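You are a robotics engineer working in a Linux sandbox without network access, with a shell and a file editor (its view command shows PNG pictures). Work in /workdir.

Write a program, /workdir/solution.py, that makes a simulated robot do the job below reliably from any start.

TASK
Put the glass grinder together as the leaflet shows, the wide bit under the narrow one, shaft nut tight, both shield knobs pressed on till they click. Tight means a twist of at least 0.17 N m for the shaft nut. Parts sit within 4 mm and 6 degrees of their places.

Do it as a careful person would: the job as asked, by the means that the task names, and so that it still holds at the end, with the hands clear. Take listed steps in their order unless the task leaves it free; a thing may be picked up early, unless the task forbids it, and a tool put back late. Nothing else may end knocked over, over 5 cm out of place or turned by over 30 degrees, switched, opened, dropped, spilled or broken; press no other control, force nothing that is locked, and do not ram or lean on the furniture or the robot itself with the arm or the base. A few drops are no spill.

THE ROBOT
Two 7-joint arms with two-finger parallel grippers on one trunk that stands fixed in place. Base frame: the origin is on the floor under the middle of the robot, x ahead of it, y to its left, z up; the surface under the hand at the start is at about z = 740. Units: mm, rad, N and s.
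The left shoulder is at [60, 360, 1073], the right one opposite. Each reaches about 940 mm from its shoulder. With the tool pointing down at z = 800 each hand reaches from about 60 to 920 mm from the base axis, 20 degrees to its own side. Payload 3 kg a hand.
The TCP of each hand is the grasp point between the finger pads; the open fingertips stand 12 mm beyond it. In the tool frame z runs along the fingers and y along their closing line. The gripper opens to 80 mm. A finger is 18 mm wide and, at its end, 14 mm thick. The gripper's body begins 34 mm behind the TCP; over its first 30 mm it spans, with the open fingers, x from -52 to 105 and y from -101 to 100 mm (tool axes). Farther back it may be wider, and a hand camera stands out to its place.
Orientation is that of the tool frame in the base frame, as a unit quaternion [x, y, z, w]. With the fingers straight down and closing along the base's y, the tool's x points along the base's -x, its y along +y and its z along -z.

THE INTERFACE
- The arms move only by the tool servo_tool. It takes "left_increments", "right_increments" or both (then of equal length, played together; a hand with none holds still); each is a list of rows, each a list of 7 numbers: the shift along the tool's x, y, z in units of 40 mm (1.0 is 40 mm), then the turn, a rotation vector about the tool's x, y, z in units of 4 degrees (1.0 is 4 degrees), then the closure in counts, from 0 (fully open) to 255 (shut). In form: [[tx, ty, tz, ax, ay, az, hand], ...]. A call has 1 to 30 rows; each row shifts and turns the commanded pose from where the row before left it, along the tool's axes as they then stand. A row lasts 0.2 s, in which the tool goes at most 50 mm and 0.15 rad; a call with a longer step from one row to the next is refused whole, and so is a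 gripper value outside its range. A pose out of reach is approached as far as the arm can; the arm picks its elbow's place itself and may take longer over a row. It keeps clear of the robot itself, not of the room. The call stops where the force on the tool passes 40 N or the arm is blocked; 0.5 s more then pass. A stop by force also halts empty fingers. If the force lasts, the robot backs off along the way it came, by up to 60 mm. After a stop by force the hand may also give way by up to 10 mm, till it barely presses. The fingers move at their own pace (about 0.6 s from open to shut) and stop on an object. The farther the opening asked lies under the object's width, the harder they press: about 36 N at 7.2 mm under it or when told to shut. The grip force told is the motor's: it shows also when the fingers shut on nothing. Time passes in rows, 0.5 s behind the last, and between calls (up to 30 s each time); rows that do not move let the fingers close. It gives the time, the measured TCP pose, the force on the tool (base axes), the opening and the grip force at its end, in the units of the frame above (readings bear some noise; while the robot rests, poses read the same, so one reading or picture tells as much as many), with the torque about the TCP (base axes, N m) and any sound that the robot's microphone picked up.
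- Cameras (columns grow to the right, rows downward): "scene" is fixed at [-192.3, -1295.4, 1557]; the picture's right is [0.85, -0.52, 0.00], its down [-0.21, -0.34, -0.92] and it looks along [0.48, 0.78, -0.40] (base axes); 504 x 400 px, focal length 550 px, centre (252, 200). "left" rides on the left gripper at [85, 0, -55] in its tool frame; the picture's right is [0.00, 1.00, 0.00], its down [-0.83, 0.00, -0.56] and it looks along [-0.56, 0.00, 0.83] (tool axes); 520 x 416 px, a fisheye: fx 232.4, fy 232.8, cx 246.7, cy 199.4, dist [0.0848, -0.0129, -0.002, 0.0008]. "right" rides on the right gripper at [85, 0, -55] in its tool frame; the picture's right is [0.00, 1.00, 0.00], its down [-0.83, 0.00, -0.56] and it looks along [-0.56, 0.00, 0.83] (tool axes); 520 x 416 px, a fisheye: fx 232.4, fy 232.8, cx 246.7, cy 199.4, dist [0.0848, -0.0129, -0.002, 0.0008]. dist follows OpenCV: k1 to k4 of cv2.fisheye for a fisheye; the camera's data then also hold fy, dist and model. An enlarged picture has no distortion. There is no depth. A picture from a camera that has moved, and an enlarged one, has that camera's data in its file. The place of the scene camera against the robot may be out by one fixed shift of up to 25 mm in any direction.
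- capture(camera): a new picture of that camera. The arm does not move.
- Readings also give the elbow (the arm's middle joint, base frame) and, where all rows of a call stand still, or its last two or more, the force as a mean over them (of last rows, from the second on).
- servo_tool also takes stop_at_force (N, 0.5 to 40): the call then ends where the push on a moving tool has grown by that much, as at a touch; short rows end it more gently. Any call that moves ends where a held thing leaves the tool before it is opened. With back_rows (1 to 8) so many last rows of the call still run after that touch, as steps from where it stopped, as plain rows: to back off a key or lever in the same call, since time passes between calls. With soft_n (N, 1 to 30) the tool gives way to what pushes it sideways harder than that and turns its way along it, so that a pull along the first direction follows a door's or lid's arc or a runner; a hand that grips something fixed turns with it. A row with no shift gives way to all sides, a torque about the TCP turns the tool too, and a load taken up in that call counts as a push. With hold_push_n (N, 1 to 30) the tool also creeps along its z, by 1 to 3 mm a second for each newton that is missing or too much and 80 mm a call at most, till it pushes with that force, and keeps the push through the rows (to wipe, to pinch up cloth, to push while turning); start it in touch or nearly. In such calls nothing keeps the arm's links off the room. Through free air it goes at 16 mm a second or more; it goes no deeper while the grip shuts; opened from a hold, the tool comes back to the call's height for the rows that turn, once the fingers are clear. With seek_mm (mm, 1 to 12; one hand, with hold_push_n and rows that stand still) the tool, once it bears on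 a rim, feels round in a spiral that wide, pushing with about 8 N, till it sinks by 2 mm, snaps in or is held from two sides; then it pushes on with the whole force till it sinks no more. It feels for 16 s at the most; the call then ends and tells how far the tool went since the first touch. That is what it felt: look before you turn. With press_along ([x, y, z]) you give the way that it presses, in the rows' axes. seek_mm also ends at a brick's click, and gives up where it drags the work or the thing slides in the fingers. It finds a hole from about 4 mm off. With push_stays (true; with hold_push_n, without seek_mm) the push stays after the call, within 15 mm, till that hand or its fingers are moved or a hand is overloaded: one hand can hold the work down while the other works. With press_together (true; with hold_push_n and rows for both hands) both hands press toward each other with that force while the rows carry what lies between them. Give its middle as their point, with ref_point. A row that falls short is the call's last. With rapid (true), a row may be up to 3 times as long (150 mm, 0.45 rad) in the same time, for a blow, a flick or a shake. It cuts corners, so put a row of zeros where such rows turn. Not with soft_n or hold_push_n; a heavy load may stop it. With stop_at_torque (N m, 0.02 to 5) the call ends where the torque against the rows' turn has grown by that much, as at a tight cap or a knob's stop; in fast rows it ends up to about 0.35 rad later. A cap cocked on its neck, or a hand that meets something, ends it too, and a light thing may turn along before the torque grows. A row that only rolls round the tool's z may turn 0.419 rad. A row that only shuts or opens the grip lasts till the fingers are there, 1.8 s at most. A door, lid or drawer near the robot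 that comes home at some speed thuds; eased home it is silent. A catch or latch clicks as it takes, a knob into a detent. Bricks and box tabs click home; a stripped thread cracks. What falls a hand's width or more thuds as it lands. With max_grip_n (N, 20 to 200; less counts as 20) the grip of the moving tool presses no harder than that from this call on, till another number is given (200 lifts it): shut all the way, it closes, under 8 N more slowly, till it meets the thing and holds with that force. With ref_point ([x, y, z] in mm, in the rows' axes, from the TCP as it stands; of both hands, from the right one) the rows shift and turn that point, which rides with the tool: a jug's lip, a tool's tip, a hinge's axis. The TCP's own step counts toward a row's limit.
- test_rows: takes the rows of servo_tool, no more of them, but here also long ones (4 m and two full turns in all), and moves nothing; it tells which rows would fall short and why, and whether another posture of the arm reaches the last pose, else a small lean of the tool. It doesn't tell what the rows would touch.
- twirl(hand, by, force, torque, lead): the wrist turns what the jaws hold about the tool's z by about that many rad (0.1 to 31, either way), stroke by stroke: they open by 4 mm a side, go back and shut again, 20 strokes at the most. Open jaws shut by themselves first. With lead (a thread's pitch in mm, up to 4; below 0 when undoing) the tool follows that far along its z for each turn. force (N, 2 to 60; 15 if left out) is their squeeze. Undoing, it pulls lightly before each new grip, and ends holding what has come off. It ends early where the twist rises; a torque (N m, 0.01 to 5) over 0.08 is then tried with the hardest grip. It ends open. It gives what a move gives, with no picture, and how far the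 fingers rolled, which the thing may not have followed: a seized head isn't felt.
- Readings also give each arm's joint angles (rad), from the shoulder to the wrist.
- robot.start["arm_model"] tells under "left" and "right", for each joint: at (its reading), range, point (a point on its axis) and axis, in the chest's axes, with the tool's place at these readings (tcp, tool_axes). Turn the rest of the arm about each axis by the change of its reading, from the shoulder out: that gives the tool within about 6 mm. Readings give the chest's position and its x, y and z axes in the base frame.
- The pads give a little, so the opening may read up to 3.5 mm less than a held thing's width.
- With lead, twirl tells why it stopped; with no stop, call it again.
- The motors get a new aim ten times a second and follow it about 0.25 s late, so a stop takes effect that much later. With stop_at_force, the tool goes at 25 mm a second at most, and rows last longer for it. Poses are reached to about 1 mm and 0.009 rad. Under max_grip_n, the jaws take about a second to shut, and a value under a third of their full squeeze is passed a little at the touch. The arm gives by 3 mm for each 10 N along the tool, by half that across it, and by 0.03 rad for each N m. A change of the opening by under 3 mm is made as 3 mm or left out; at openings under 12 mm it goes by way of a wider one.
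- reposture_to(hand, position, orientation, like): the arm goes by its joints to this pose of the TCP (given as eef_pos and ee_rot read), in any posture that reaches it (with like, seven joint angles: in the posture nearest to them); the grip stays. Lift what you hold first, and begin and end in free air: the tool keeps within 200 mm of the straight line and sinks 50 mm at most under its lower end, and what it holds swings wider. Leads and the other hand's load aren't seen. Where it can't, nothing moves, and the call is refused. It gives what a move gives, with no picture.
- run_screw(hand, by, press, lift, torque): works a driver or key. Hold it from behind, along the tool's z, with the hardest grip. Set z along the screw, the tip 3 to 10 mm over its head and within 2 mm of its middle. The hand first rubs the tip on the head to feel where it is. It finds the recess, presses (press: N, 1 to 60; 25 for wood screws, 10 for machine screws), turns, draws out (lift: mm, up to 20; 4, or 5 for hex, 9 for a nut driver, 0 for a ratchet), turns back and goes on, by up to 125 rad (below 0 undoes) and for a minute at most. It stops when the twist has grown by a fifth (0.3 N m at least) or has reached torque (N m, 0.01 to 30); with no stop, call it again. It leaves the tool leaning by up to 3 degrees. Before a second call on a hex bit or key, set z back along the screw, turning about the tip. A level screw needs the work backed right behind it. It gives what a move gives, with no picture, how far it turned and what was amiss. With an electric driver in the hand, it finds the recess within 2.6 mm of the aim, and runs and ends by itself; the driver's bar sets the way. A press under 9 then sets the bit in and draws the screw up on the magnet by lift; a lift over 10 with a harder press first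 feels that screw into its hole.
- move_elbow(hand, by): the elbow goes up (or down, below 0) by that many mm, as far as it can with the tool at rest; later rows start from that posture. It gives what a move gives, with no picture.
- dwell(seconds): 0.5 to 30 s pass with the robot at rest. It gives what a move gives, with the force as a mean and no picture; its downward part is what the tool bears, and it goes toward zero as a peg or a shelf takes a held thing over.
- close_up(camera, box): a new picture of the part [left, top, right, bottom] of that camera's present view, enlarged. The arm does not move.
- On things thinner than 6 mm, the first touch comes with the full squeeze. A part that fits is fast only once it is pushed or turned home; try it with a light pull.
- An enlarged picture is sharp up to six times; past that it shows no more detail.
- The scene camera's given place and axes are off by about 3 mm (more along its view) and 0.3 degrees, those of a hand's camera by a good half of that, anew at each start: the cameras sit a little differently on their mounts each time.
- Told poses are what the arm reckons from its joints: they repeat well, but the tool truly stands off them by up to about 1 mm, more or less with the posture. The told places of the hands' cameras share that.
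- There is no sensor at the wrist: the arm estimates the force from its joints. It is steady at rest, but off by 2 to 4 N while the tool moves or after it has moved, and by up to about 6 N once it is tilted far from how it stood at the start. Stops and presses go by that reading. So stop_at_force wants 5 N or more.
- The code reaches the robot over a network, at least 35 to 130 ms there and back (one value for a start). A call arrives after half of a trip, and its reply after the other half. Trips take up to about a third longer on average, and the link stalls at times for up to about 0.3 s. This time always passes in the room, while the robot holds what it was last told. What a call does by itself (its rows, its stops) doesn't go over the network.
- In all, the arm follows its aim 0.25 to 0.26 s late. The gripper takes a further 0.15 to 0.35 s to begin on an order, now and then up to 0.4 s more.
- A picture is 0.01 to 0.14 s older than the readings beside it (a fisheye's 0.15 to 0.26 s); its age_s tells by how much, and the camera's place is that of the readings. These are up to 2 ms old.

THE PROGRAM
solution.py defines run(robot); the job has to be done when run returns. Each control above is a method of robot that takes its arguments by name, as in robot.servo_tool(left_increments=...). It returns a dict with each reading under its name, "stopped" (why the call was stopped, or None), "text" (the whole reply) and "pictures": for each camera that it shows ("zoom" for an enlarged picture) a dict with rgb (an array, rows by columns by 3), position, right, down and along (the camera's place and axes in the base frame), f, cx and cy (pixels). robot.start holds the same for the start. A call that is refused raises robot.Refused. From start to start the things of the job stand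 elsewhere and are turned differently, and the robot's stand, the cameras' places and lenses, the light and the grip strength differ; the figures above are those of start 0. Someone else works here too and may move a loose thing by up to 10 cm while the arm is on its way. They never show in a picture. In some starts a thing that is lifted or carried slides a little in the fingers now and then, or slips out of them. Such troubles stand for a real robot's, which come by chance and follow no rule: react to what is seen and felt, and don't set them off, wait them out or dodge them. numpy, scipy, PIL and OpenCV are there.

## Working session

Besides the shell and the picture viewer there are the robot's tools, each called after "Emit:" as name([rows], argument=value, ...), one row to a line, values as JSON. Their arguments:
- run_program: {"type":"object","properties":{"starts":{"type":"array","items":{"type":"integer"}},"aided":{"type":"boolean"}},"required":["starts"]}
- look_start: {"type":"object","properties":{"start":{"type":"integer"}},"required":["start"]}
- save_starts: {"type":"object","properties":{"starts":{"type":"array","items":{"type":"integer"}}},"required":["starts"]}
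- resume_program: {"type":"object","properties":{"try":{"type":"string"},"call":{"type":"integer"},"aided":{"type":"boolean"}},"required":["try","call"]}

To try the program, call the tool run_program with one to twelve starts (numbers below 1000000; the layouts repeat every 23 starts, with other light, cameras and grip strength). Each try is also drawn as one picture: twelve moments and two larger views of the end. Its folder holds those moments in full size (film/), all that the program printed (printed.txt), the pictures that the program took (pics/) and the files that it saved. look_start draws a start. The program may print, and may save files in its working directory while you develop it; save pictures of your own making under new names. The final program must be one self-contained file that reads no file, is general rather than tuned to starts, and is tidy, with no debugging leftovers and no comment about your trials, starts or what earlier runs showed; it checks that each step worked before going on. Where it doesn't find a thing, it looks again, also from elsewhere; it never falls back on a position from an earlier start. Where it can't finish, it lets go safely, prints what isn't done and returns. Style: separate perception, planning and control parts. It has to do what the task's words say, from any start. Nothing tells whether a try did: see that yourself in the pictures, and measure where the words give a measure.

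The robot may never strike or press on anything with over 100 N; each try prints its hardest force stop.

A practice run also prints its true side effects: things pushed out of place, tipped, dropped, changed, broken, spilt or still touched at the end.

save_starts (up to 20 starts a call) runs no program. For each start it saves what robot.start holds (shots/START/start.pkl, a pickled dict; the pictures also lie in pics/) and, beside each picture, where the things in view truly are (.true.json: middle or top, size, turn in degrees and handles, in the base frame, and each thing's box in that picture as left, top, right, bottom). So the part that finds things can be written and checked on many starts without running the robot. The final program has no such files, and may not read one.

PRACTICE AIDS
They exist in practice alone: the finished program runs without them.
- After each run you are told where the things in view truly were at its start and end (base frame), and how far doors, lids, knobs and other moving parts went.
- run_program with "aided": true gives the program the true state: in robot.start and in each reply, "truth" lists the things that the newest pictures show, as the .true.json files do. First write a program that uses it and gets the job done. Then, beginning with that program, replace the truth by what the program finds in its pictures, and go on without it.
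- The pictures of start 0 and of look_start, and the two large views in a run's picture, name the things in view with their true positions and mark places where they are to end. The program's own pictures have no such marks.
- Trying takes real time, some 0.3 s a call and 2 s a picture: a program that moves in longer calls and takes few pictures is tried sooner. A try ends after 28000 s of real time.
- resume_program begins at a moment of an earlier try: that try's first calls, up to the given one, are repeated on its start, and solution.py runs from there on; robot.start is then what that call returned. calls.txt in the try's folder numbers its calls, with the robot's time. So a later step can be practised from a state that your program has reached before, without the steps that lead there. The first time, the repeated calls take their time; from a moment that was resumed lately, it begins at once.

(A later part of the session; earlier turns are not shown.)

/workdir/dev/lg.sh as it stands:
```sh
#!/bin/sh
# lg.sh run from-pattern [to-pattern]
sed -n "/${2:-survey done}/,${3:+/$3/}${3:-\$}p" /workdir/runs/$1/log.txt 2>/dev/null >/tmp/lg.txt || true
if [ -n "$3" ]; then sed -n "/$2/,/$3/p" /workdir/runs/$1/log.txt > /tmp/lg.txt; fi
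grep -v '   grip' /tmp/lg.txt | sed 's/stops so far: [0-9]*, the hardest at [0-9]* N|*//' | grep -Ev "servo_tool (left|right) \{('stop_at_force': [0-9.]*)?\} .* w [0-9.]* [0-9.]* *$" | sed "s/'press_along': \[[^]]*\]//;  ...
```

Emit:
run_program(starts=[19,20,22,1,10,5,12,21], aided=true)

```text
start 19: the program ran to its end; ended at 1774 s after 1088 calls; force stops 0; side effects: none; picture: runs/044_start19/film.png
truly, at the start (base frame, mm): grinder housing middle [542.0, 91.0, 815.0], turned 9.0 degrees; water tray middle [554.0, 352.0, 755.0], turned 45.0 degrees; work grid middle [747.0, 395.0, 748.0], turned -10.0 degrees; work grid middle [885.0, 382.0, 748.0], turned -2.0 degrees; shaft seal middle [433.0, -285.0, 744.0], turned 171.0 degrees; wide grinding bit middle [723.0, -42.0, 752.0], turned -96.0 degrees; narrow grinding bit middle [689.0, -345.0, 750.0], turned -147.0 degrees; wick sponge middle [468.0, -165.0, 761.0], turned 90.0 degrees; filler block middle [810.0, -356.0, 752.0], turned -62.0 degrees; straight fence middle [593.0, -370.0, 746.0], turned -108.0 degrees; wide splash guard middle [895.0, -293.0, 794.0], turned 10.0 degrees; narrow splash guard middle [880.0, -204.0, 794.0], turned 10.0 degrees; shield post middle [675.0, -230.0, 818.0], turned -90.0 degrees; narrow splash guard middle [888.0, -248.0, 794.0], turned 10.0 degrees; shield post middle [675.0, -285.0, 818.0], turned -90.0 degrees; eye shield middle [737.0, 569.0, 750.0], turned -14.0 degrees
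truly, at the end (base frame, mm): grinder housing middle [542.0, 91.0, 815.0], turned 9.0 degrees; water tray middle [543.0, 85.0, 825.0], turned 8.0 degrees; work grid middle [498.0, 79.0, 842.0], turned -172.0 degrees; work grid middle [587.0, 92.0, 842.0], turned 8.0 degrees; shaft seal middle [542.0, 86.0, 830.0], turned -152.0 degrees; wide grinding bit middle [542.0, 86.0, 846.0], turned 62.0 degrees; narrow grinding bit middle [542.0, 86.0, 868.0], turned 6.0 degrees; wick sponge middle [539.0, 107.0, 835.0], turned 9.0 degrees; filler block middle [546.0, 63.0, 826.0], turned 9.0 degrees; straight fence middle [550.0, 34.0, 843.0], turned -172.0 degrees; wide splash guard middle [529.0, 177.0, 852.0], turned 9.0 degrees; narrow splash guard middle [430.0, 120.0, 852.0], turned -81.0 degrees; shield post middle [649.0, 102.0, 874.0], turned -64.0 degrees; narrow splash guard middle [638.0, 151.0, 853.0], turned 99.0 degrees; shield post middle [437.0, 70.0, 874.0], turned -8.0 degrees; eye shield middle [542.0, 86.0, 935.0], turned 8.0 degrees
water tray: the water tray is not in the fingers

start 20: the program ran to its end; ended at 2271 s after 1320 calls; force stops 0; side effects: none; picture: runs/044_start20/film.png
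truly, at the start (base frame, mm): grinder housing middle [548.0, 49.0, 815.0], turned 172.0 degrees; water tray middle [515.0, 326.0, 755.0], turned 174.0 degrees; work grid middle [758.0, 298.0, 748.0], turned -20.0 degrees; work grid middle [901.0, 513.0, 748.0], turned 143.0 degrees; shaft seal middle [747.0, -99.0, 744.0], turned 104.0 degrees; wide grinding bit middle [649.0, -350.0, 752.0], turned -48.0 degrees; narrow grinding bit middle [563.0, -329.0, 748.0], turned 2.0 degrees; wick sponge middle [774.0, 75.0, 761.0], turned 37.0 degrees; filler block middle [583.0, -381.0, 752.0], turned 83.0 degrees; straight fence middle [498.0, -200.0, 752.0], turned 70.0 degrees; wide splash guard middle [805.0, -286.0, 794.0], turned 0.0 degrees; narrow splash guard middle [804.0, -196.0, 794.0], turned 0.0 degrees; shield post middle [675.0, -230.0, 818.0], turned -90.0 degrees; narrow splash guard middle [805.0, -241.0, 794.0], turned 0.0 degrees; shield post middle [675.0, -285.0, 818.0], turned -90.0 degrees; eye shield middle [666.0, 614.0, 750.0], turned 0.0 degrees
truly, at the end (base frame, mm): grinder housing middle [548.0, 49.0, 815.0], turned 172.0 degrees; water tray middle [548.0, 55.0, 825.0], turned 172.0 degrees; work grid middle [504.0, 60.0, 842.0], turned 172.0 degrees; work grid middle [594.0, 48.0, 842.0], turned -8.0 degrees; shaft seal middle [549.0, 54.0, 830.0], turned 120.0 degrees; wide grinding bit middle [549.0, 54.0, 846.0], turned 104.0 degrees; narrow grinding bit middle [549.0, 54.0, 868.0], turned -1.0 degrees; wick sponge middle [545.0, 33.0, 835.0], turned -8.0 degrees; filler block middle [551.0, 77.0, 826.0], turned 172.0 degrees; straight fence middle [556.0, 106.0, 843.0], turned -8.0 degrees; wide splash guard middle [536.0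, -37.0, 852.0], turned -8.0 degrees; narrow splash guard middle [644.0, -8.0, 852.0], turned -98.0 degrees; shield post middle [655.0, 40.0, 874.0], turned -67.0 degrees; narrow splash guard middle [437.0, 18.0, 853.0], turned -98.0 degrees; shield post middle [443.0, 69.0, 874.0], turned -47.0 degrees; eye shield middle [548.0, 54.0, 935.0], turned -8.0 degrees
narrow guard: the narrow guard is not in the fingers
narrow guard: the narrow guard is not in the fingers
narrow guard: the narrow guard is not where it was
shield post: the shield post is not where it was
eye shield: the eye shield is not in the fingers
shield knob: the shield knob is not where it was

start 22: the program ran to its end; ended at 2154 s after 1272 calls; force stops 0; side effects: none; picture: runs/044_start22/film.png
truly, at the start (base frame, mm): grinder housing middle [562.0, 110.0, 815.0], turned 179.0 degrees; water tray middle [543.0, 373.0, 755.0], turned 124.0 degrees; work grid middle [735.0, 394.0, 748.0], turned -15.0 degrees; work grid middle [907.0, 566.0, 748.0], turned 17.0 degrees; shaft seal middle [579.0, -182.0, 758.0], turned -31.0 degrees; wide grinding bit middle [793.0, 84.0, 752.0], turned -130.0 degrees; narrow grinding bit middle [560.0, -56.0, 750.0], turned 88.0 degrees; wick sponge middle [774.0, -61.0, 761.0], turned -25.0 degrees; filler block middle [830.0, 172.0, 752.0], turned 136.0 degrees; straight fence middle [750.0, -306.0, 752.0], turned -142.0 degrees; wide splash guard middle [888.0, -193.0, 794.0], turned -21.0 degrees; narrow splash guard middle [919.0, -109.0, 794.0], turned -21.0 degrees; shield post middle [725.0, -180.0, 818.0], turned -90.0 degrees; narrow splash guard middle [903.0, -151.0, 794.0], turned -21.0 degrees; shield post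 middle [725.0, -235.0, 818.0], turned -90.0 degrees; eye shield middle [646.0, 624.0, 750.0], turned -31.0 degrees
truly, at the end (base frame, mm): grinder housing middle [561.0, 110.0, 815.0], turned 179.0 degrees; water tray middle [562.0, 115.0, 825.0], turned 179.0 degrees; work grid middle [607.0, 116.0, 842.0], turned -1.0 degrees; work grid middle [517.0, 115.0, 842.0], turned 180.0 degrees; shaft seal middle [562.0, 115.0, 830.0], turned -9.0 degrees; wide grinding bit middle [562.0, 115.0, 846.0], turned 110.0 degrees; narrow grinding bit middle [562.0, 115.0, 868.0], turned 81.0 degrees; wick sponge middle [562.0, 93.0, 835.0], turned -1.0 degrees; filler block middle [562.0, 138.0, 826.0], turned 179.0 degrees; straight fence middle [564.0, 167.0, 843.0], turned 0.0 degrees; wide splash guard middle [560.0, 27.0, 852.0], turned -1.0 degrees; narrow splash guard middle [458.0, 67.0, 852.0], turned -91.0 degrees; shield post middle [455.0, 117.0, 874.0], turned -17.0 degrees; narrow splash guard middle [663.0, 64.0, 852.0], turned 89.0 degrees; shield post middle [669.0, 113.0, 874.0], turned -75.0 degrees; eye shield middle [561.0, 115.0, 935.0], turned -1.0 degrees
filler block: the filler block is not in the fingers
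filler block: the filler block has slid in the fingers
work grid: the work grid is not in the fingers
work grid: the work grid is not in the fingers
eye shield: the housing is not where it was

start 1: the program ran to its end; ended at 2207 s after 1279 calls; force stops 0; side effects: none; picture: runs/044_start1/film.png
truly, at the start (base frame, mm): grinder housing middle [740.0, 141.0, 815.0], turned -90.0 degrees; water tray middle [561.0, 412.0, 755.0], turned -3.0 degrees; work grid middle [731.0, 362.0, 748.0], turned 11.0 degrees; work grid middle [896.0, 438.0, 748.0], turned -95.0 degrees; shaft seal middle [619.0, -94.0, 758.0], turned -54.0 degrees; wide grinding bit middle [834.0, -30.0, 752.0], turned 115.0 degrees; narrow grinding bit middle [638.0, -183.0, 764.0], turned 116.0 degrees; wick sponge middle [627.0, -286.0, 761.0], turned -43.0 degrees; filler block middle [558.0, -89.0, 752.0], turned -117.0 degrees; straight fence middle [720.0, -43.0, 768.0], turned 135.0 degrees; wide splash guard middle [887.0, -271.0, 794.0], turned 6.0 degrees; narrow splash guard middle [879.0, -181.0, 794.0], turned 6.0 degrees; shield post middle [730.0, -166.0, 818.0], turned -89.0 degrees; narrow splash guard middle [883.0, -226.0, 794.0], turned 6.0 degrees; shield post middle [730.0, -221.0, 818.0], turned -89.0 degrees; eye shield middle [780.0, 610.0, 750.0], turned -27.0 degrees
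truly, at the end (base frame, mm): grinder housing middle [731.0, 145.0, 815.0], turned -85.0 degrees; water tray middle [727.0, 145.0, 825.0], turned 95.0 degrees; work grid middle [724.0, 190.0, 842.0], turned 95.0 degrees; work grid middle [731.0, 100.0, 842.0], turned -85.0 degrees; shaft seal middle [727.0, 145.0, 830.0], turned -31.0 degrees; wide grinding bit middle [726.0, 145.0, 846.0], turned 117.0 degrees; narrow grinding bit middle [726.0, 145.0, 868.0], turned 161.0 degrees; wick sponge middle [749.0, 147.0, 835.0], turned 95.0 degrees; filler block middle [705.0, 143.0, 826.0], turned -85.0 degrees; straight fence middle [676.0, 141.0, 843.0], turned 95.0 degrees; wide splash guard middle [814.0, 153.0, 852.0], turned 95.0 degrees; narrow splash guard middle [786.0, 44.0, 852.0], turned 5.0 degrees; shield post middle [717.0, 251.0, 874.0], turned -53.0 degrees; narrow splash guard middle [767.0, 253.0, 853.0], turned 5.0 degrees; shield post middle [736.0, 38.0, 874.0], turned 23.0 degrees; eye shield middle [727.0, 144.0, 935.0], turned -84.0 degrees
eye shield: the eye shield is not in the fingers
eye shield: the housing is not where it was

start 10: the program ran to its end; ended at 1775 s after 1113 calls; force stops 1, the hardest at 40 N; side effects: none; picture: runs/044_start10/film.png
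truly, at the start (base frame, mm): grinder housing middle [676.0, 89.0, 815.0], turned -176.0 degrees; water tray middle [539.0, 293.0, 755.0], turned -177.0 degrees; work grid middle [755.0, 390.0, 748.0], turned 10.0 degrees; work grid middle [940.0, 475.0, 748.0], turned -149.0 degrees; shaft seal middle [615.0, -133.0, 758.0], turned -162.0 degrees; wide grinding bit middle [561.0, -318.0, 752.0], turned 8.0 degrees; narrow grinding bit middle [463.0, -37.0, 750.0], turned -44.0 degrees; wick sponge middle [528.0, -49.0, 761.0], turned -171.0 degrees; filler block middle [473.0, 127.0, 752.0], turned -6.0 degrees; straight fence middle [476.0, -144.0, 752.0], turned 48.0 degrees; wide splash guard middle [853.0, -244.0, 794.0], turned 6.0 degrees; narrow splash guard middle [844.0, -154.0, 794.0], turned 6.0 degrees; shield post middle [686.0, -205.0, 818.0], turned -90.0 degrees; narrow splash guard middle [849.0, -199.0, 794.0], turned 6.0 degrees; shield post middle [686.0, -260.0, 818.0], turned -90.0 degrees; eye shield middle [556.0, 556.0, 750.0], turned 128.0 degrees
truly, at the end (base frame, mm): grinder housing middle [676.0, 89.0, 815.0], turned -176.0 degrees; water tray middle [676.0, 94.0, 825.0], turned -176.0 degrees; work grid middle [721.0, 98.0, 842.0], turned 5.0 degrees; work grid middle [631.0, 91.0, 842.0], turned -176.0 degrees; shaft seal middle [675.0, 94.0, 830.0], turned -138.0 degrees; wide grinding bit middle [675.0, 94.0, 846.0], turned -154.0 degrees; narrow grinding bit middle [675.0, 94.0, 868.0], turned -50.0 degrees; wick sponge middle [678.0, 72.0, 835.0], turned -176.0 degrees; filler block middle [675.0, 117.0, 826.0], turned -175.0 degrees; straight fence middle [672.0, 146.0, 843.0], turned 5.0 degrees; wide splash guard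 middle [683.0, 4.0, 852.0], turned 4.0 degrees; narrow splash guard middle [785.0, 53.0, 852.0], turned 94.0 degrees; shield post middle [782.0, 103.0, 874.0], turned -10.0 degrees; narrow splash guard middle [577.0, 37.0, 852.0], turned -86.0 degrees; shield post middle [568.0, 86.0, 874.0], turned -67.0 degrees; eye shield middle [676.0, 94.0, 935.0], turned 4.0 degrees
work grid: the work grid is not in the fingers

start 5: the program ran to its end; ended at 2981 s after 1708 calls; force stops 0; side effects: none; picture: runs/044_start5/film.png
truly, at the start (base frame, mm): grinder housing middle [695.0, 84.0, 815.0], turned 88.0 degrees; water tray middle [536.0, 354.0, 755.0], turned 152.0 degrees; work grid middle [731.0, 396.0, 748.0], turned -179.0 degrees; work grid middle [889.0, 374.0, 748.0], turned -111.0 degrees; shaft seal middle [466.0, 12.0, 744.0], turned 124.0 degrees; wide grinding bit middle [436.0, -113.0, 752.0], turned -100.0 degrees; narrow grinding bit middle [728.0, -135.0, 750.0], turned -131.0 degrees; wick sponge middle [682.0, -363.0, 761.0], turned -110.0 degrees; filler block middle [918.0, -209.0, 752.0], turned -28.0 degrees; straight fence middle [490.0, -279.0, 766.0], turned 153.0 degrees; wide splash guard middle [820.0, -306.0, 794.0], turned 1.0 degrees; narrow splash guard middle [818.0, -216.0, 794.0], turned 1.0 degrees; shield post middle [596.0, -249.0, 818.0], turned -100.0 degrees; narrow splash guard middle [819.0, -261.0, 794.0], turned 1.0 degrees; shield post middle [587.0, -303.0, 818.0], turned -100.0 degrees; eye shield middle [600.0, 603.0, 750.0], turned -173.0 degrees
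truly, at the end (base frame, mm): grinder housing middle [695.0, 83.0, 815.0], turned 88.0 degrees; water tray middle [700.0, 83.0, 825.0], turned 88.0 degrees; work grid middle [697.0, 37.0, 842.0], turned -92.0 degrees; work grid middle [739.0, 375.0, 743.0], turned 20.0 degrees; shaft seal middle [700.0, 83.0, 830.0], turned -171.0 degrees; wide grinding bit middle [700.0, 83.0, 846.0], turned -24.0 degrees; narrow grinding bit middle [700.0, 83.0, 868.0], turned -42.0 degrees; wick sponge middle [677.0, 84.0, 835.0], turned -92.0 degrees; filler block middle [722.0, 81.0, 826.0], turned 88.0 degrees; straight fence middle [752.0, 79.0, 843.0], turned -92.0 degrees; wide splash guard middle [610.0, 86.0, 852.0], turned 88.0 degrees; narrow splash guard middle [647.0, -22.0, 852.0], turned -2.0 degrees; shield post middle [696.0, -23.0, 874.0], turned -58.0 degrees; narrow splash guard middle [654.0, 190.0, 852.0], turned 178.0 degrees; shield post middle [704.0, 190.0, 874.0], turned -67.0 degrees; eye shield middle [699.0, 84.0, 935.0], turned 88.0 degrees
work grid: the work grid has slid in the fingers
work grid: the work grid is not in the fingers
work grid: no hand can get at the work grid
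work grid: no hand can get at the work grid
work grid: no hand can get at the work grid
work grid: no hand can get at the work grid
work grid: no hand can get at the work grid
work grid: no hand can get at the work grid
work grid: no hand can get at the work grid
FAILED 8 work grid
fence: the fence is not in its seat
fence: the fence is not in the fingers
fence: the fence has slid in the fingers
narrow guard: the narrow guard is not in the fingers
narrow guard: the narrow guard is not where it was
narrow guard: the narrow guard is not in the fingers
narrow guard: the narrow guard is not in the fingers
narrow guard: the narrow guard is not in the fingers
shield post: the shield post is not where it was
shield post: the shield post is not where it was
eye shield: the eye shield has slid in the fingers
shield knob: the shield knob is not where it was

start 12: the program ran to its end; ended at 5239 s after 2486 calls; force stops 0; side effects: none; picture: runs/044_start12/film.png
truly, at the start (base frame, mm): grinder housing middle [680.0, 299.0, 815.0], turned -3.0 degrees; water tray middle [520.0, 545.0, 755.0], turned 14.0 degrees; work grid middle [708.0, 499.0, 748.0], turned -13.0 degrees; work grid middle [901.0, 581.0, 748.0], turned -153.0 degrees; shaft seal middle [604.0, -12.0, 758.0], turned 84.0 degrees; wide grinding bit middle [728.0, 87.0, 752.0], turned -19.0 degrees; narrow grinding bit middle [522.0, 263.0, 750.0], turned -8.0 degrees; wick sponge middle [508.0, -92.0, 761.0], turned -127.0 degrees; filler block middle [653.0, -156.0, 752.0], turned 170.0 degrees; straight fence middle [878.0, -154.0, 752.0], turned 18.0 degrees; wide splash guard middle [822.0, -85.0, 794.0], turned 6.0 degrees; narrow splash guard middle [812.0, 5.0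, 794.0], turned 6.0 degrees; shield post middle [675.0, -30.0, 818.0], turned -90.0 degrees; narrow splash guard middle [817.0, -40.0, 794.0], turned 6.0 degrees; shield post middle [675.0, -85.0, 818.0], turned -90.0 degrees; eye shield middle [597.0, 756.0, 750.0], turned 164.0 degrees
truly, at the end (base frame, mm): grinder housing middle [667.0, 264.0, 815.0], turned -5.0 degrees; water tray middle [667.0, 260.0, 825.0], turned -5.0 degrees; work grid middle [622.0, 264.0, 842.0], turned 174.0 degrees; work grid middle [712.0, 256.0, 842.0], turned -6.0 degrees; shaft seal middle [666.0, 259.0, 830.0], turned 107.0 degrees; wide grinding bit middle [666.0, 259.0, 846.0], turned -105.0 degrees; narrow grinding bit middle [666.0, 259.0, 868.0], turned -37.0 degrees; wick sponge middle [667.0, 282.0, 836.0], turned -5.0 degrees; filler block middle [665.0, 238.0, 826.0], turned 175.0 degrees; straight fence middle [662.0, 209.0, 843.0], turned -6.0 degrees; wide splash guard middle [674.0, 351.0, 852.0], turned 175.0 degrees; narrow splash guard middle [569.0, 319.0, 852.0], turned 85.0 degrees; shield post middle [736.0, 287.0, 876.0], turned -162.0 degrees; narrow splash guard middle [777.0, 299.0, 852.0], turned 85.0 degrees; shield post middle [560.0, 269.0, 874.0], turned -69.0 degrees; eye shield middle [597.0, 756.0, 750.0], turned 164.0 degrees
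filler block: the filler block has slid in the fingers
wick sponge: the wick sponge has slipped
wick sponge: the wick sponge is not in the fingers
wick sponge: the wick sponge has slid in the fingers
wick sponge: the wick sponge is not in its seat
wick sponge: the wick sponge is not in the fingers
wick sponge: the wick sponge has slipped
narrow bit: the narrow bit is not where it was
work grid: the work grid is not in the fingers
shield post: the shield post has slid in the fingers
shield post: the shield post is not in its seat
shield post: the shield post is nowhere to be seen
shield post: the shield post is not where it was
shield post: the shield post is not in the fingers
shield post: the shield post is nowhere to be seen

start 21: the program ran to its end; ended at 1923 s after 1193 calls; force stops 0; side effects: none; picture: runs/044_start21/film.png
truly, at the start (base frame, mm): grinder housing middle [662.0, 184.0, 815.0], turned -20.0 degrees; water tray middle [428.0, 454.0, 755.0], turned -120.0 degrees; work grid middle [697.0, 466.0, 748.0], turned 1.0 degrees; work grid middle [892.0, 602.0, 748.0], turned -171.0 degrees; shaft seal middle [728.0, -74.0, 744.0], turned 173.0 degrees; wide grinding bit middle [483.0, -111.0, 752.0], turned 33.0 degrees; narrow grinding bit middle [485.0, 70.0, 750.0], turned -98.0 degrees; wick sponge middle [874.0, -240.0, 761.0], turned -128.0 degrees; filler block middle [508.0, -42.0, 752.0], turned -85.0 degrees; straight fence middle [604.0, -86.0, 766.0], turned 80.0 degrees; wide splash guard middle [846.0, -159.0, 794.0], turned -27.0 degrees; narrow splash guard middle [887.0, -78.0, 794.0], turned -27.0 degrees; shield post middle [675.0, -130.0, 818.0], turned -90.0 degrees; narrow splash guard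 middle [866.0, -118.0, 794.0], turned -27.0 degrees; shield post middle [675.0, -185.0, 818.0], turned -90.0 degrees; eye shield middle [649.0, 660.0, 750.0], turned 15.0 degrees
truly, at the end (base frame, mm): grinder housing middle [661.0, 184.0, 815.0], turned -20.0 degrees; water tray middle [660.0, 179.0, 825.0], turned 160.0 degrees; work grid middle [618.0, 194.0, 842.0], turned 160.0 degrees; work grid middle [702.0, 163.0, 842.0], turned -19.0 degrees; shaft seal middle [660.0, 179.0, 830.0], turned -76.0 degrees; wide grinding bit middle [660.0, 179.0, 846.0], turned 91.0 degrees; narrow grinding bit middle [660.0, 179.0, 868.0], turned -56.0 degrees; wick sponge middle [668.0, 200.0, 835.0], turned 160.0 degrees; filler block middle [652.0, 158.0, 826.0], turned 160.0 degrees; straight fence middle [643.0, 129.0, 843.0], turned 160.0 degrees; wide splash guard middle [690.0, 261.0, 852.0], turned -20.0 degrees; narrow splash guard middle [773.0, 191.0, 852.0], turned 70.0 degrees; shield post middle [559.0, 216.0, 874.0], turned 88.0 degrees; narrow splash guard middle [576.0, 262.0, 852.0], turned 70.0 degrees; shield post middle [761.0, 143.0, 874.0], turned -18.0 degrees; eye shield middle [660.0, 179.0, 935.0], turned -20.0 degrees
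water tray: the water tray is not in the fingers
wide bit: the wide bit is not in the fingers
wide bit: the wide bit is not in the fingers
```

```bash
cd /workdir/dev; for s in 19 20 22 1 10 5 12 21; do echo $s $(grep -h 'drops\|not done\|END\|BUG' ../runs/044_start$s/log.txt | cut -d' ' -f4- | cut -c1-100); done; W=170 ./lg.sh 044_start5 'state08' 'FAILED' | grep -v 'group\|refit' | head -32
```

```text
19 drops [np.int64(0)] not done: [] END cpu 101 real 1510 mem 242
20 drops [np.int64(11)] not done: [] END cpu 172 real 1802 mem 266
22 drops [np.int64(2)] not done: [] END cpu 135 real 1709 mem 236
1 drops [np.int64(15)] not done: [] END cpu 183 real 1824 mem 264
10 drops [np.int64(8)] not done: [] END cpu 87 real 1469 mem 238
5 drops [np.int64(8)] not done: ['work grid'] END cpu 222 real 2249 mem 257
12 drops [np.int64(7)] not done: ['shield post', 'eye shield', 'shield knob', 'shield knob'] END cpu 1772 real 4854 mem 283
21 drops [np.int64(4)] not done: [] END cpu 100 real 1570 mem 272
[166 c872 t1596] ===== work grid state08_872.pkl cpu 112 real 1424
[166 c872 t1596] route work grid [889. 374. 751.] ('1.9', 'left', '[845. 345. 764.] yaw -21 lean 15', 'direct [733. 168. 855.] yaw 178 lean 15') 0.4s
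[167 c876 t1602] near work grid [888.8 373.7 749.9] yaw -111.0 tilt 0.1 err [-0.2 -0.3 1.9] d [-0.1 0.1 -1.2 -0.1 -0.2 -0.1] s 0.94 [166]
[168 c887 t1616] held work grid d(tool) [0.5 -0. 0.6 0.3 -0.2 0. ] err [-0.6 -0.1 0.9] [167]
[168 c887 t1616] route work grid [888. 374. 796.] ('0.5', 'left', '[845. 345. 809.] yaw -21 lean 15', 'direct [733. 168. 856.] yaw 178 lean 15')
[168 c888 t1621] INJECTED DROP work grid [872.43 309.2 1035.5 ]
[168 c892 t1626] MISHAP the work grid is not in the fingers
[170 c900 t1640] examine work grid [883.7 376.1 757.7] yaw 18.9 tilt 4.8 err [-1.3 -0.9 14.7] score 0.60 4.3s
[170 c900 t1640] route work grid [884. 376. 758.] ('21.2', 'left', '[872. 404. 772.] yaw -176 lean 25', 'drag [722. 401. 772.] yaw -176 lean 25') 0.3s
[171 c904 t1650] near work grid [882.9 376.4 755.3] yaw 18.9 tilt 5.7 err [-2.1 -0.6 12.3] d [-0.8 0.2 -2.4 0.6 -0.8 -0. ] s 0.53 [170]
[171 c907 t1660] left {push: 10.0, } [724.9, 401.7, 765.1] F [2.5, 2.0, 9.6] w 25.2 0.1 
[173 c915 t1674] examine work grid [740. 374.5 745.3] yaw 20.0 tilt 172.0 err [1. -0.5 2.3] score 0.71 3.2s
[173 c915 t1674] route work grid [740. 374. 745.] None 0.2s
[173 c915 t1674] route work grid [740. 374. 745.] None
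[173 c915 t1674] room for work grid None 0.4s
[173 c915 t1674] MISHAP no hand can get at the work grid
[175 c922 t1688] examine work grid [739. 375.4 746.6] yaw 20.2 tilt 173.8 err [0. 0.4 3.6] score 0.71 3.2s
[175 c922 t1688] route work grid [739. 375. 747.] None
[175 c922 t1688] route work grid [739. 375. 747.] None
[175 c922 t1688] room for work grid None 0.2s
[175 c922 t1688] MISHAP no hand can get at the work grid
[177 c929 t1701] examine work grid [738.9 375.5 746.5] yaw 20.1 tilt 173.7 err [-0.1 0.5 3.5] score 0.71 3.1s
[177 c929 t1701] route work grid [739. 376. 747.] None
[177 c929 t1701] route work grid [739. 376. 747.] None
[177 c929 t1701] room for work grid None 0.2s
[177 c929 t1701] MISHAP no hand can get at the work grid
[179 c936 t1715] examine work grid [739.2 375.4 746.2] yaw 20.1 tilt 173.5 err [0.2 0.4 3.2] score 0.70 3.0s
[179 c936 t1715] route work grid [739. 375. 746.] None
[179 c936 t1715] route work grid [739. 375. 746.] None
[179 c936 t1715] room for work grid None 0.2s
[179 c936 t1715] MISHAP no hand can get at the work grid
[181 c943 t1729] examine work grid [739.3 375.2 745.9] yaw 20.1 tilt 173.5 err [0.3 0.2 2.9] score 0.68 3.1s
```

```bash
cd /workdir/dev; W=180 ./lg.sh 044_start12 'state13' | head -75
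```

```text
[225 c1140 t1983] ===== shield post state13_1140.pkl cpu 101 real 1686
[225 c1140 t1983] route shield post [675. -29. 817.] ('0.7', 'left', '[675. -29. 851.] yaw -30 lean 0', 'direct [574. 299. 909.] yaw 27 lean 0') 0.6s
[225 c1140 t1983] route shield post [676. -84. 817.] ('0.8', 'left', '[676. -84. 851.] yaw 30 lean 0', 'direct [574. 299. 909.] yaw 27 lean 0') 0.4s
[226 c1145 t1991] near shield post [675.1 -29. 817.1] yaw -0.4 tilt 0.2 err [0.1 1. -0.9] d [-0.1 0.1 -0. 0.2 -0.1 -0.1] s 0.70 [225]
[227 c1159 t2008] held shield post d(tool) [0.1 0. -0.2 0. -0.2 0. ] err [0.3 0.9 -0.5] [226]
[227 c1159 t2008] route shield post [675. -29. 864.] ('0.1', 'left', '[675. -29. 898.] yaw -30 lean 0', 'direct [574. 299. 909.] yaw 42 lean 0')
[228 c1163 t2016] group housing d [-1. -0.1 1.3 -0.1 -0.1 -0. ] err [-0.5 0.6 1.3] s 0.64 [227]
[229 c1164 t2016] held shield post d(tool) [-0.5 0.1 7.9 -0.1 -0.1 0. ] err [0.1 0.5 -0.6] [228]
[229 c1164 t2016] MISHAP the shield post has slid in the fingers
[229 c1165 t2019] route shield post [573. 300. 959.] ('0.0', 'left', '[573. 299. 1001.] yaw 42 lean 1', 'direct [572. 299. 917.] yaw 42 lean 0')
[230 c1168 t2021] group housing d [-0.2 -0.1 1. -0.1 -0.1 -0. ] err [-0.5 0.4 1. ] s 0.57 [229]
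[231 c1169 t2021] held shield post d(tool) [-0.1 0. 0. -0. -0. 0. ] err [-0.8 0.8 -0.3] [230]
[232 c1173 t2026] held shield post d(tool) [0.1 0. -0. -0. 0.1 0. ] err [0.3 0.9 -0.7] [231]
[232 c1173 t2026] group housing d [0.2 0. 0.1 -0.1 -0.2 -0.1] err [-0.4 0.4 1.2] s 0.58 [229, 231]
[232 c1181 t2036] lowered, left -1.3
[234 c1188 t2047] SEATED [0.2 0. ] s 0.15 TRUE off [-25. 59. 128.] tilt 7 [232, 233]
[236 c1196 t2065] SEATED [0.2 0.1] s 0.10 TRUE off [-182. 220. 184.] tilt 7 [232, 233, 234, 235]
[236 c1196 t2065] MISHAP the shield post is not in its seat
[238 c1205 t2083] SEATED [0.5 -0.1] s 0.21 TRUE off [-4. 64. 127.] tilt 8 [236, 237]
[241 c1214 t2101] examine shield post [618. 278.6 835.9] yaw 10.6 tilt 84.1 err [16. 36.6 -138.1] score 0.08 12.6s
[245 c1228 t2138] examine shield post [677.3 256.6 846.5] yaw 174.4 tilt 87.7 err [-80.7 -64.4 -32.5] score 0.30 14.1s
[252 c1251 t2200] examine shield post [670. 246.9 847. ] yaw 175.4 tilt 88.5 err [-88. -74.1 -32. ] score 0.00 5.3s
[255 c1260 t2234] examine shield post [719.9 372.3 847.6] yaw -16.3 tilt 88.5 err [-38.1 51.3 -31.4] score 0.23 13.3s
[257 c1266 t2274] examine shield post [834.7 402.2 746. ] yaw -89.2 tilt 89.7 err [76.7 81.2 -133. ] score 0.23 2.4s
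[259 c1276 t2297] examine shield post [423.7 270.8 756.9] yaw -67.0 tilt 86.7 err [-334.3 -50.2 -122.1] score 0.14 2.4s
[259 c1276 t2297] NOT FOUND shield post
[280 c1352 t2445] examine shield post [834.7 402.4 746.4] yaw -84.9 tilt 89.8 err [76.7 81.4 -132.6] score 0.25 5.9s
[282 c1359 t2467] examine shield post [821.1 -103.5 747.6] yaw 6.3 tilt 88.6 err [146.1 -18.5 -70.4] score 0.16 3.1s
[284 c1367 t2486] examine shield post [660.3 772.6 743.2] yaw -17.1 tilt 88.4 err [-97.7 451.6 -135.8] score 0.04 1.7s
[287 c1377 t2506] examine shield post [640.6 706.2 747.9] yaw 164.2 tilt 84.9 err [-117.4 385.2 -131.1] score 0.08 3.9s
[287 c1377 t2506] NOT FOUND shield post
[293 c1396 t2535] MISHAP the right arm does not reach there
[302 c1429 t2591] MISHAP the left arm does not reach there
[306 c1441 t2646] examine shield post [954.8 467.1 747.3] yaw -0.8 tilt 88.9 err [196.8 146.1 -131.7] score 0.23 3.6s
[309 c1453 t2674] examine shield post [835. 410.4 747. ] yaw 179.4 tilt 90.0 err [77. 89.4 -132. ] score 0.28 5.1s
[312 c1466 t2705] examine shield post [834.6 405.3 745.6] yaw -93.7 tilt 89.4 err [76.6 84.3 -133.4] score 0.15 5.5s
[314 c1474 t2724] examine shield post [224.2 589.8 744. ] yaw -90.1 tilt 88.8 err [-533.8 268.8 -135. ] score 0.12 1.8s
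[314 c1474 t2724] NOT FOUND shield post
[314 c1474 t2724] MISHAP the shield post is nowhere to be seen
[316 c1482 t2739] SEATED [0.5 -0.2] s 0.21 TRUE off [185. 23. 5.] tilt 56 [314, 315]
[316 c1482 t2739] route shield post [676. -84. 817.] ('2.9', 'left', '[675. -86. 851.] yaw 60 lean 15', 'direct [570. 299. 909.] yaw -3 lean 15') 4.3s
[317 c1487 t2751] near shield post [675. -84. 817.2] yaw -0.0 tilt 0.1 err [-0. 1. -0.8] d [-0.7 0.1 0.2 -0. 0.2 -0. ] s 0.72 [316]
[318 c1501 t2767] held shield post d(tool) [0. -0.2 -0.4 0.3 -0.3 0.1] err [-0.1 1. -0.6] [317]
[318 c1501 t2767] route shield post [675. -84. 864.] ('1.2', 'left', '[674. -86. 898.] yaw 60 lean 15', 'direct [572. 297. 908.] yaw 87 lean 15')
[319 c1505 t2775] group housing d [-0.1 0.4 2. -0. -0.1 0.1] err [-0.1 0.7 2. ] s 0.67 [318]
[320 c1506 t2775] held shield post d(tool) [0. 0.1 0. -0.1 0. -0. ] err [0.1 0.4 -0.3] [319]
[321 c1510 t2783] held shield post d(tool) [0.1 -0. -0.1 0. -0.1 0. ] err [-0.2 0.4 -0.8] [320]
[321 c1510 t2783] group housing d [0.3 -0. -0.3 -0. -0.1 0. ] err [0.1 0.7 1.7] s 0.64 [318, 320]
[321 c1519 t2795] lowered, left -1.5
[323 c1527 t2810] SEATED [0.5 -0.8] s 0.75 TRUE off [0. 1. 0.] tilt 0 [321, 322]
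[323 c1527 t2810] ===== shield post state14_1527.pkl cpu 388 real 2410
[325 c1533 t2820] examine shield post [589.4 277.9 821.2] yaw -176.3 tilt 88.6 err [16.4 -21.1 -52.8] score 0.16 7.1s
[327 c1539 t2835] examine shield post [699.2 223.7 838.2] yaw -92.8 tilt 90.0 err [-58.8 -97.3 -40.8] score 0.18 7.2s
[335 c1565 t2910] examine shield post [722. 367. 844.5] yaw -110.2 tilt 91.7 err [-36. 46. -34.5] score 0.17 14.6s
[338 c1575 t2963] examine shield post [667.7 256.1 848.4] yaw 178.8 tilt 88.1 err [94.7 -42.9 -25.6] score 0.30 14.4s
[341 c1586 t2992] examine shield post [835. 410.9 746.6] yaw -89.8 tilt 89.4 err [77. 89.9 -132.4] score 0.30 6.1s
[344 c1597 t3019] examine shield post [829.4 156.6 745.9] yaw 92.4 tilt 89.8 err [71.4 -164.4 -133.1] score 0.24 5.6s
[344 c1597 t3019] NOT FOUND shield post
[365 c1670 t3160] examine shield post [646.2 364.5 845. ] yaw 87.4 tilt 90.2 err [73.2 65.5 -29. ] score 0.49 18.6s
[367 c1677 t3204] examine shield post [834.7 402.1 745.8] yaw -89.1 tilt 89.7 err [76.7 81.1 -133.2] score 0.23 2.9s
[369 c1685 t3226] examine shield post [660.1 770.6 746.2] yaw -18.2 tilt 88.0 err [-97.9 449.6 -132.8] score 0.23 2.3s
[371 c1692 t3240] examine shield post [714.8 223.3 837. ] yaw -93.0 tilt 90.0 err [-43.2 -97.7 -42. ] score 0.11 6.2s
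[371 c1692 t3240] route shield post [646. 364. 845.] None 2.8s
[371 c1692 t3240] route shield post [646. 364. 845.] None 2.3s
[371 c1692 t3240] room for shield post ('housing', array([-15.93, -42.08, 0. ]), []) 77.0s
[372 c1696 t3274] near shaft nut [680.3 294.4 885.4] yaw -2.4 tilt 0.3 d [0.7 0.7 -0.3 0.1 -0. 0.4] s 0.80 [371]
[375 c1719 t3307] group housing d [0.2 0.4 0.7 0.2 -0.1 -0.1] err [-0.1 0.9 0.6] s 0.59 [372, 373, 374] 0.3s
[375 c1719 t3307] housing housing [666.9 264.9 815.6] yaw -5.5 tilt 0.2 err [-0.1 0.9 0.6] 
[375 c1719 t3307] route shield post [646. 364. 845.] ('14.1', 'left', '[686. 371. 846.] yaw -3 lean 82', 'rest [410. 30. 756.] yaw 40 lean 2') 26.6s
[376 c1724 t3344] near shield post [643.5 366. 845.2] yaw 86.5 tilt 90.3 err [-93.5 80. -30.8] d [-2.6 1.6 0.2 -0. -0. -1. ] s 0.27 [375]
[376 c1724 t3344] MISHAP the shield post is not where it was
[379 c1735 t3368] examine shield post [658.8 351.7 834.2] yaw 83.4 tilt 90.4 err [-78.2 65.7 -41.8] score 0.38 13.7s
[383 c1749 t3408] examine shield post [587.4 278.6 838.4] yaw 174.3 tilt 90.1 err [27.4 9.6 -35.6] score 0.31 17.8s
[392 c1779 t3503] examine shield post [647.7 197.7 846.9] yaw 174.6 tilt 89.5 err [87.7 -71.3 -27.1] score 0.39 14.2s
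[395 c1789 t3551] examine shield post [835.7 362.8 754.1] yaw 178.8 tilt 90.0 err [98.7 76.8 -121.9] score 0.27 6.4s
```

```bash
cd /workdir/dev; grep -n 'c118[0-9] ' ../runs/044_start12/log.txt | cut -c1-300; sed -n '1178,1190p' ../runs/044_start12/calls.txt; python3 d2.py 044_start12 3 -430 230 231 232 233 234 237
```

```text
394:[232 c1181 t2036]    lowered, left -1.3
395:[234 c1188 t2047]    SEATED [0.2 0. ] s 0.15 TRUE off [-25.  59. 128.] tilt 7 [232, 233]
1178 2031.3 s servo_tool
1179 2032.4 s dwell
1180 2033.9 s servo_tool
1181 2036.1 s servo_tool
1182 2037.3 s servo_tool
1183 2039.4 s servo_tool
1184 2040.6 s dwell
1185 2040.7 s close_up
1186 2046.2 s servo_tool
1187 2047.4 s dwell
1188 2047.5 s close_up
1189 2050.6 s servo_tool
1190 2051.8 s dwell
```

View /tmp/m.png

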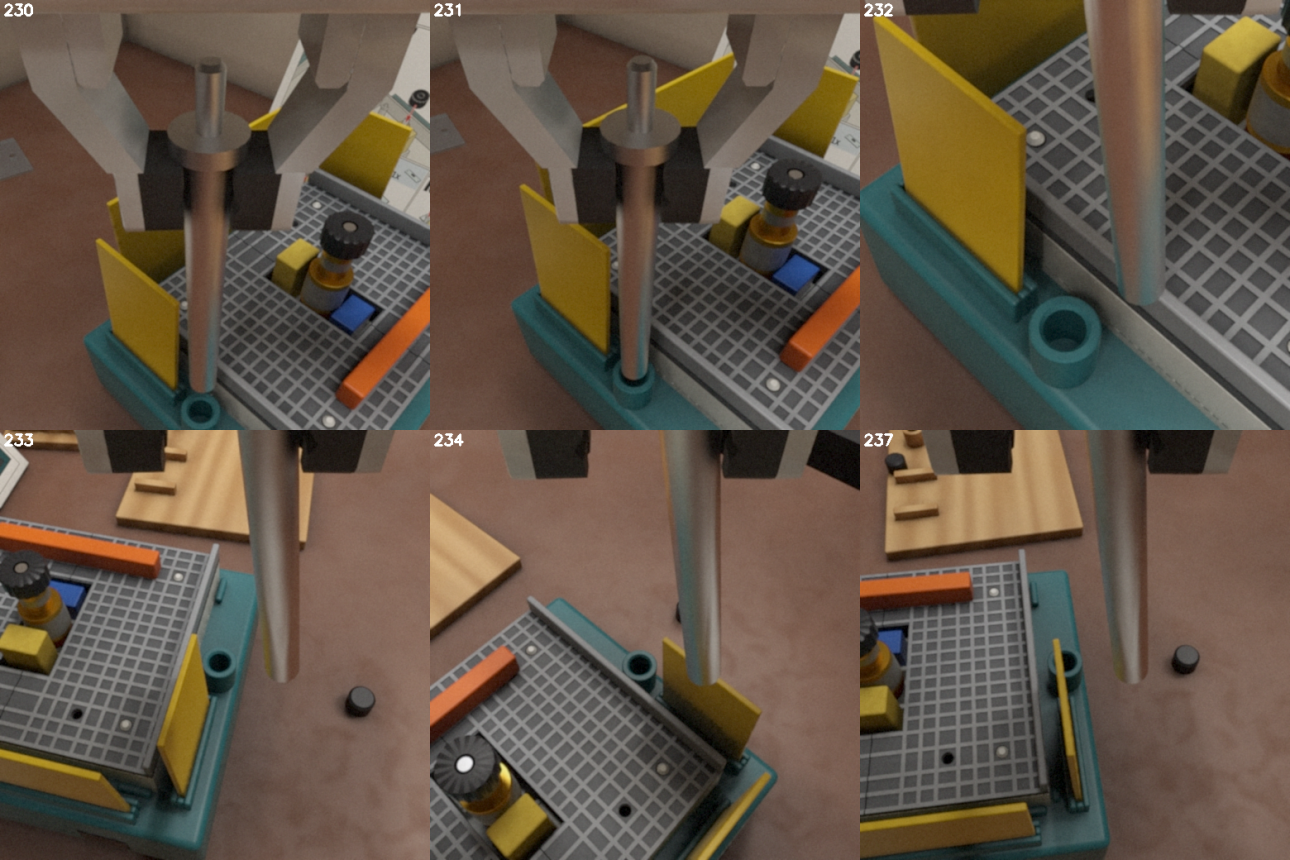

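```bash
cd /workdir/dev; W=170 ./lg.sh 044_start5 'state11' 'state13' | grep -v 'group\|refit\|  held' | head -60; echo; W=200 ./lg.sh 044_start10 | grep -B3 -A3 '40 N\|passed' | head -20
```

```text
[223 c1163 t2094] ===== narrow guard state11_1163.pkl cpu 170 real 1771
[223 c1163 t2094] route narrow guard [818. -261. 794.] ('0.4', 'right', '[810. -259. 822.] yaw 2 lean 4', 'direct [638. -20. 880.] yaw -2 lean 0') 0.5s
[223 c1163 t2094] route narrow guard [817. -216. 794.] ('0.4', 'right', '[805. -215. 815.] yaw 1 lean 3', 'direct [634. -20. 874.] yaw -2 lean 0') 0.4s
[224 c1167 t2101] near narrow guard [817.3 -261. 794.3] yaw 2.0 tilt 3.5 err [-0.7 -0. 0.3] d [-0.5 -0.1 -0. 0.4 -0. 0.2] s 0.88 [223]
[225 c1181 t2118] held narrow guard d(tool) [-0. 0.2 0. -0.3 -0. -0.2] err [0.2 -0.3 0.2] [224]
[225 c1181 t2118] route narrow guard [817. -261. 841.] ('0.1', 'right', '[809. -260. 868.] yaw 2 lean 4', 'direct [638. -20. 880.] yaw -2 lean 0')
[225 c1182 t2121] right {} [659.0, -48.7, 959.6] F [-0.3, -1.4, 2.1] w 0.0 27.1 heard: thud|stop 16: the held thing left the tool
[225 c1184 t2124] MISHAP the narrow guard is not in the fingers
[227 c1191 t2134] examine narrow guard [652.3 -17. 837.3] yaw 88.6 tilt 84.5 err [96.3 56. 86.3] score 0.12 3.4s
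[231 c1204 t2160] examine narrow guard [556.7 -73.9 741.5] yaw 86.6 tilt 90.6 err [0.7 -0.9 -9.5] score 0.67 1.0s
[231 c1204 t2160] route narrow guard [817. -216. 794.] ('0.3', 'right', '[805. -215. 815.] yaw -179 lean 3', 'direct [634. -20. 874.] yaw 178 lean 0') 0.2s
[231 c1204 t2160] route narrow guard [557. -74. 741.] ('20.1', 'left', '[557. -66. 759.] yaw -93 lean 3', 'drag [419. -42. 759.] yaw -93 lean 3') 1.6s
[232 c1209 t2169] near narrow guard [816.8 -216.3 794.2] yaw 2.1 tilt 3.7 err [0.8 -0.3 0.2] d [-0.2 0. -0.1 -0.3 0.1 0.7] s 0.92 [231]
[233 c1220 t2182] held narrow guard d(tool) [-0. -0.1 0. 0. -0. -0.1] err [0.7 0.3 -0.8] [232]
[233 c1220 t2182] route narrow guard [817. -216. 841.] ('0.0', 'right', '[805. -215. 862.] yaw -178 lean 4', 'direct [634. -20. 874.] yaw 178 lean 0')
[235 c1225 t2189] held narrow guard d(tool) [-0. 0.1 0. -0.2 -0. -0.2] err [0.1 -0.7 0.1] [234]
[236 c1229 t2201] held narrow guard d(tool) [-1.1 0. -0.5 -0. -0.1 -0. ] err [-0.9 0.5 0.5] [235]
[237 c1233 t2205] held narrow guard d(tool) [0. -0. -0. -0.1 0. 0.1] err [-0.5 0.4 0.1] [236]
[237 c1242 t2216] lowered, left 0.2
[239 c1249 t2226] SEATED [2.5 0. ] s 0.86 TRUE off [1. -2. -0.] tilt 4 [237, 238]
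[239 c1249 t2226] ===== narrow guard state12_1249.pkl cpu 178 real 1878
[239 c1249 t2226] route narrow guard [557. -74. 741.] ('20.5', 'left', '[544. -65. 760.] yaw -108 lean 3', 'drag [403. -14. 760.] yaw -108 lean 3') 0.8s
[240 c1257 t2244] near narrow guard [556. -73.4 750.5] yaw 87.3 tilt 91.6 err [-0. -0.4 -0.5] d [-0.8 0.4 9. -18.6 2. 0.6] s 0.94 [239]
[240 c1257 t2244] MISHAP the narrow guard is not where it was
[242 c1265 t2258] examine narrow guard [556.1 -73.2 752.3] yaw 87.3 tilt 91.5 err [0.1 -0.2 1.3] score 0.82 0.7s
[242 c1265 t2258] route narrow guard [556. -73. 752.] ('6.5', 'right', '[523. -68. 766.] yaw -3 lean 16', 'handover') 4.1s
[243 c1273 t2281] near narrow guard [556.6 -73.1 750.1] yaw 87.4 tilt 91.9 err [0.6 -0.1 -0.9] d [0.5 0. -2.1 -0.2 0.5 0. ] s 0.98 [242]
[243 c1283 t2294] right f7.0 [522.9, -68.2, 764.7] F [-2.5, -1.1, 2.6] w 64.4 0.2 stop 5: force
[243 c1285 t2297] MISHAP the narrow guard is not in the fingers
[245 c1292 t2308] examine narrow guard [554.8 -76.3 751.1] yaw 89.1 tilt 92.8 err [-0.2 -0.3 0.1] score 0.92 0.6s
[245 c1292 t2308] route narrow guard [555. -76. 751.] ('6.4', 'right', '[533. -74. 766.] yaw 178 lean 9', 'handover') 4.5s
[246 c1298 t2323] near narrow guard [554.9 -76.4 751. ] yaw 89.0 tilt 92.5 err [-0.1 -0.4 -0. ] d [0. -0.1 -0.1 0.1 -0.3 -0. ] s 0.96 [245]
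[246 c1310 t2345] right {} [540.3, -71.7, 781.5] F [-1.5, -1.7, 1.6] w 65.2 0.1 right hand out of reach, approached as far as the arm can: row 1 (row 1: the arm can't tak
[246 c1310 t2345] MISHAP the narrow guard is not in the fingers
[248 c1319 t2364] examine narrow guard [562.2 -57.3 749.5] yaw 88.0 tilt 91.9 err [0.2 -0.3 -0.5] score 0.92 0.7s
[248 c1319 t2364] route narrow guard [562. -57. 749.] ('20.4', 'left', '[549. -56. 770.] yaw -107 lean 6', 'drag [404. -18. 770.] yaw -107 lean 6') 3.4s
[249 c1327 t2384] near narrow guard [562.1 -57.7 749.6] yaw 87.9 tilt 92.2 err [0.1 -0.7 -0.4] d [-0.1 -0.5 0.1 0.1 0.3 -0.2] s 0.98 [248]
[249 c1329 t2388] left f7.0 [548.9, -55.2, 766.1] F [0.3, 2.3, 1.0] w 24.8 0.1 stop 10: force
[249 c1330 t2395] left {push: 10.0, } [406.9, -16.8, 754.1] F [9.0, 1.6, 9.7] w 23.8 0.0 
[252 c1341 t2416] examine narrow guard [490.7 -41. 749.5] yaw 70.3 tilt 88.8 err [0.7 -1. 0.5] score 0.64 1.9s
[252 c1341 t2416] route narrow guard [491. -41. 750.] ('6.1', 'right', '[470. -31. 762.] yaw -20 lean 9', 'handover') 4.3s
[253 c1350 t2437] near narrow guard [490.5 -40. 749. ] yaw 69.9 tilt 88.0 err [0.5 -0. -0. ] d [-0.2 0.9 -0.6 -3.5 0.4 -0.3] s 0.98 [252]
[253 c1360 t2450] right f7.0 [469.7, -29.0, 762.1] F [-1.8, -2.5, 2.7] w 65.2 0.1 stop 5: force
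[253 c1362 t2453] MISHAP the narrow guard is not in the fingers
[255 c1369 t2464] examine narrow guard [490.3 -41.6 749.2] yaw 70.7 tilt 88.1 err [0.3 -0.6 0.2] score 0.94 0.9s
[255 c1369 t2464] route narrow guard [490. -42. 749.] ('7.4', 'right', '[528. -51. 766.] yaw 163 lean 21', 'handover') 3.8s
[256 c1374 t2477] near narrow guard [490.2 -41.6 749.3] yaw 70.6 tilt 87.8 err [0.2 -0.6 0.3] d [-0.2 -0.1 0.1 -0.4 -0.2 0. ] s 0.98 [255]
[256 c1384 t2490] right f7.0 [528.4, -50.8, 764.2] F [-1.2, -2.8, 2.5] w 65.2 0.1 stop 7: force
[257 c1389 t2496] held narrow guard d(tool) [-0.8 -0.3 0.6 0.7 0.1 -0.4] err [-0.7 -0.6 -1.2] [256]
[257 c1389 t2496] route narrow guard [489. -42. 795.] ('2.9', 'right', '[528. -51. 811.] yaw 162 lean 22', 'handover') 1.9s
[258 c1392 t2505] held narrow guard d(tool) [-0.1 -0.1 -0.3 0.1 -0.4 -0. ] err [-0.3 0.5 -0.4] [257]
[260 c1407 t2528] held narrow guard d(tool) [-0. 0.1 0. -0.1 -0. 0. ] err [0.1 -0. 0.2] [259]
[260 c1407 t2528] route narrow guard [596. 13. 1064.] ('0.0', 'left', '[594. 24. 1074.] yaw -149 lean 46', 'direct [654. 190. 868.] yaw 178 lean 0')
[262 c1414 t2543] held narrow guard d(tool) [-0. -0.1 0. -0.1 -0. 0.2] err [0.2 -0.5 0.6] [261]
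[263 c1421 t2557] held narrow guard d(tool) [-0.3 -0. 0.1 0. -1.1 -0. ] err [0.1 -0.4 0.6] [262]
[264 c1425 t2562] held narrow guard d(tool) [0. -0.1 0. 0.2 -0. -0.2] err [-0.1 0.4 0.7] [263]
[264 c1429 t2567] lowered, left 0.7
[266 c1437 t2579] SEATED [0.9 -0.4] s 0.88 TRUE off [-0. -1. 0.] tilt 1 [264, 265]
[266 c1437 t2579] ===== shield post state13_1437.pkl cpu 208 real 2126

[74 c277 t423] group housing d [-0. 0.1 0.1 -0. 0. 0. ] err [-0.2 0.3 0.7] s 0.77 [71, 73]
[74 c285 t432] left f7.0 [677.7, 95.0, 903.8] F [2.0, 1.5, 1.5] w 17.1 31.7 stop 2: force
[74 c285 t432] lowered, left 40.7
[74 c286 t439] left {push: 28, , 'seek_mm': 3} [675.2, 94.4, 855.8] F [1.8, 1.2, 2.5] w 21.3 33.8 went: [-2.4, -0.9, -48.0]|stop 2: the force on the tool passed its limit at 40 N (the readings are fro
[76 c294 t451] SEATED [0.6 17.2] s 0.79 TRUE off [-1. 0. 17.] tilt 1 [74, 75]
[76 c294 t451] regrip ('left', '[673. 94. 840.] yaw -160 lean 45') 4.8s
[77 c299 t464] near shaft seal [674.9 94.2 846.9] yaw -176.0 tilt 0.0 err [-0.1 0.2 0.9] d [-0.4 -0.1 0. -0. -0. -0.6] s 0.82 [76]
```

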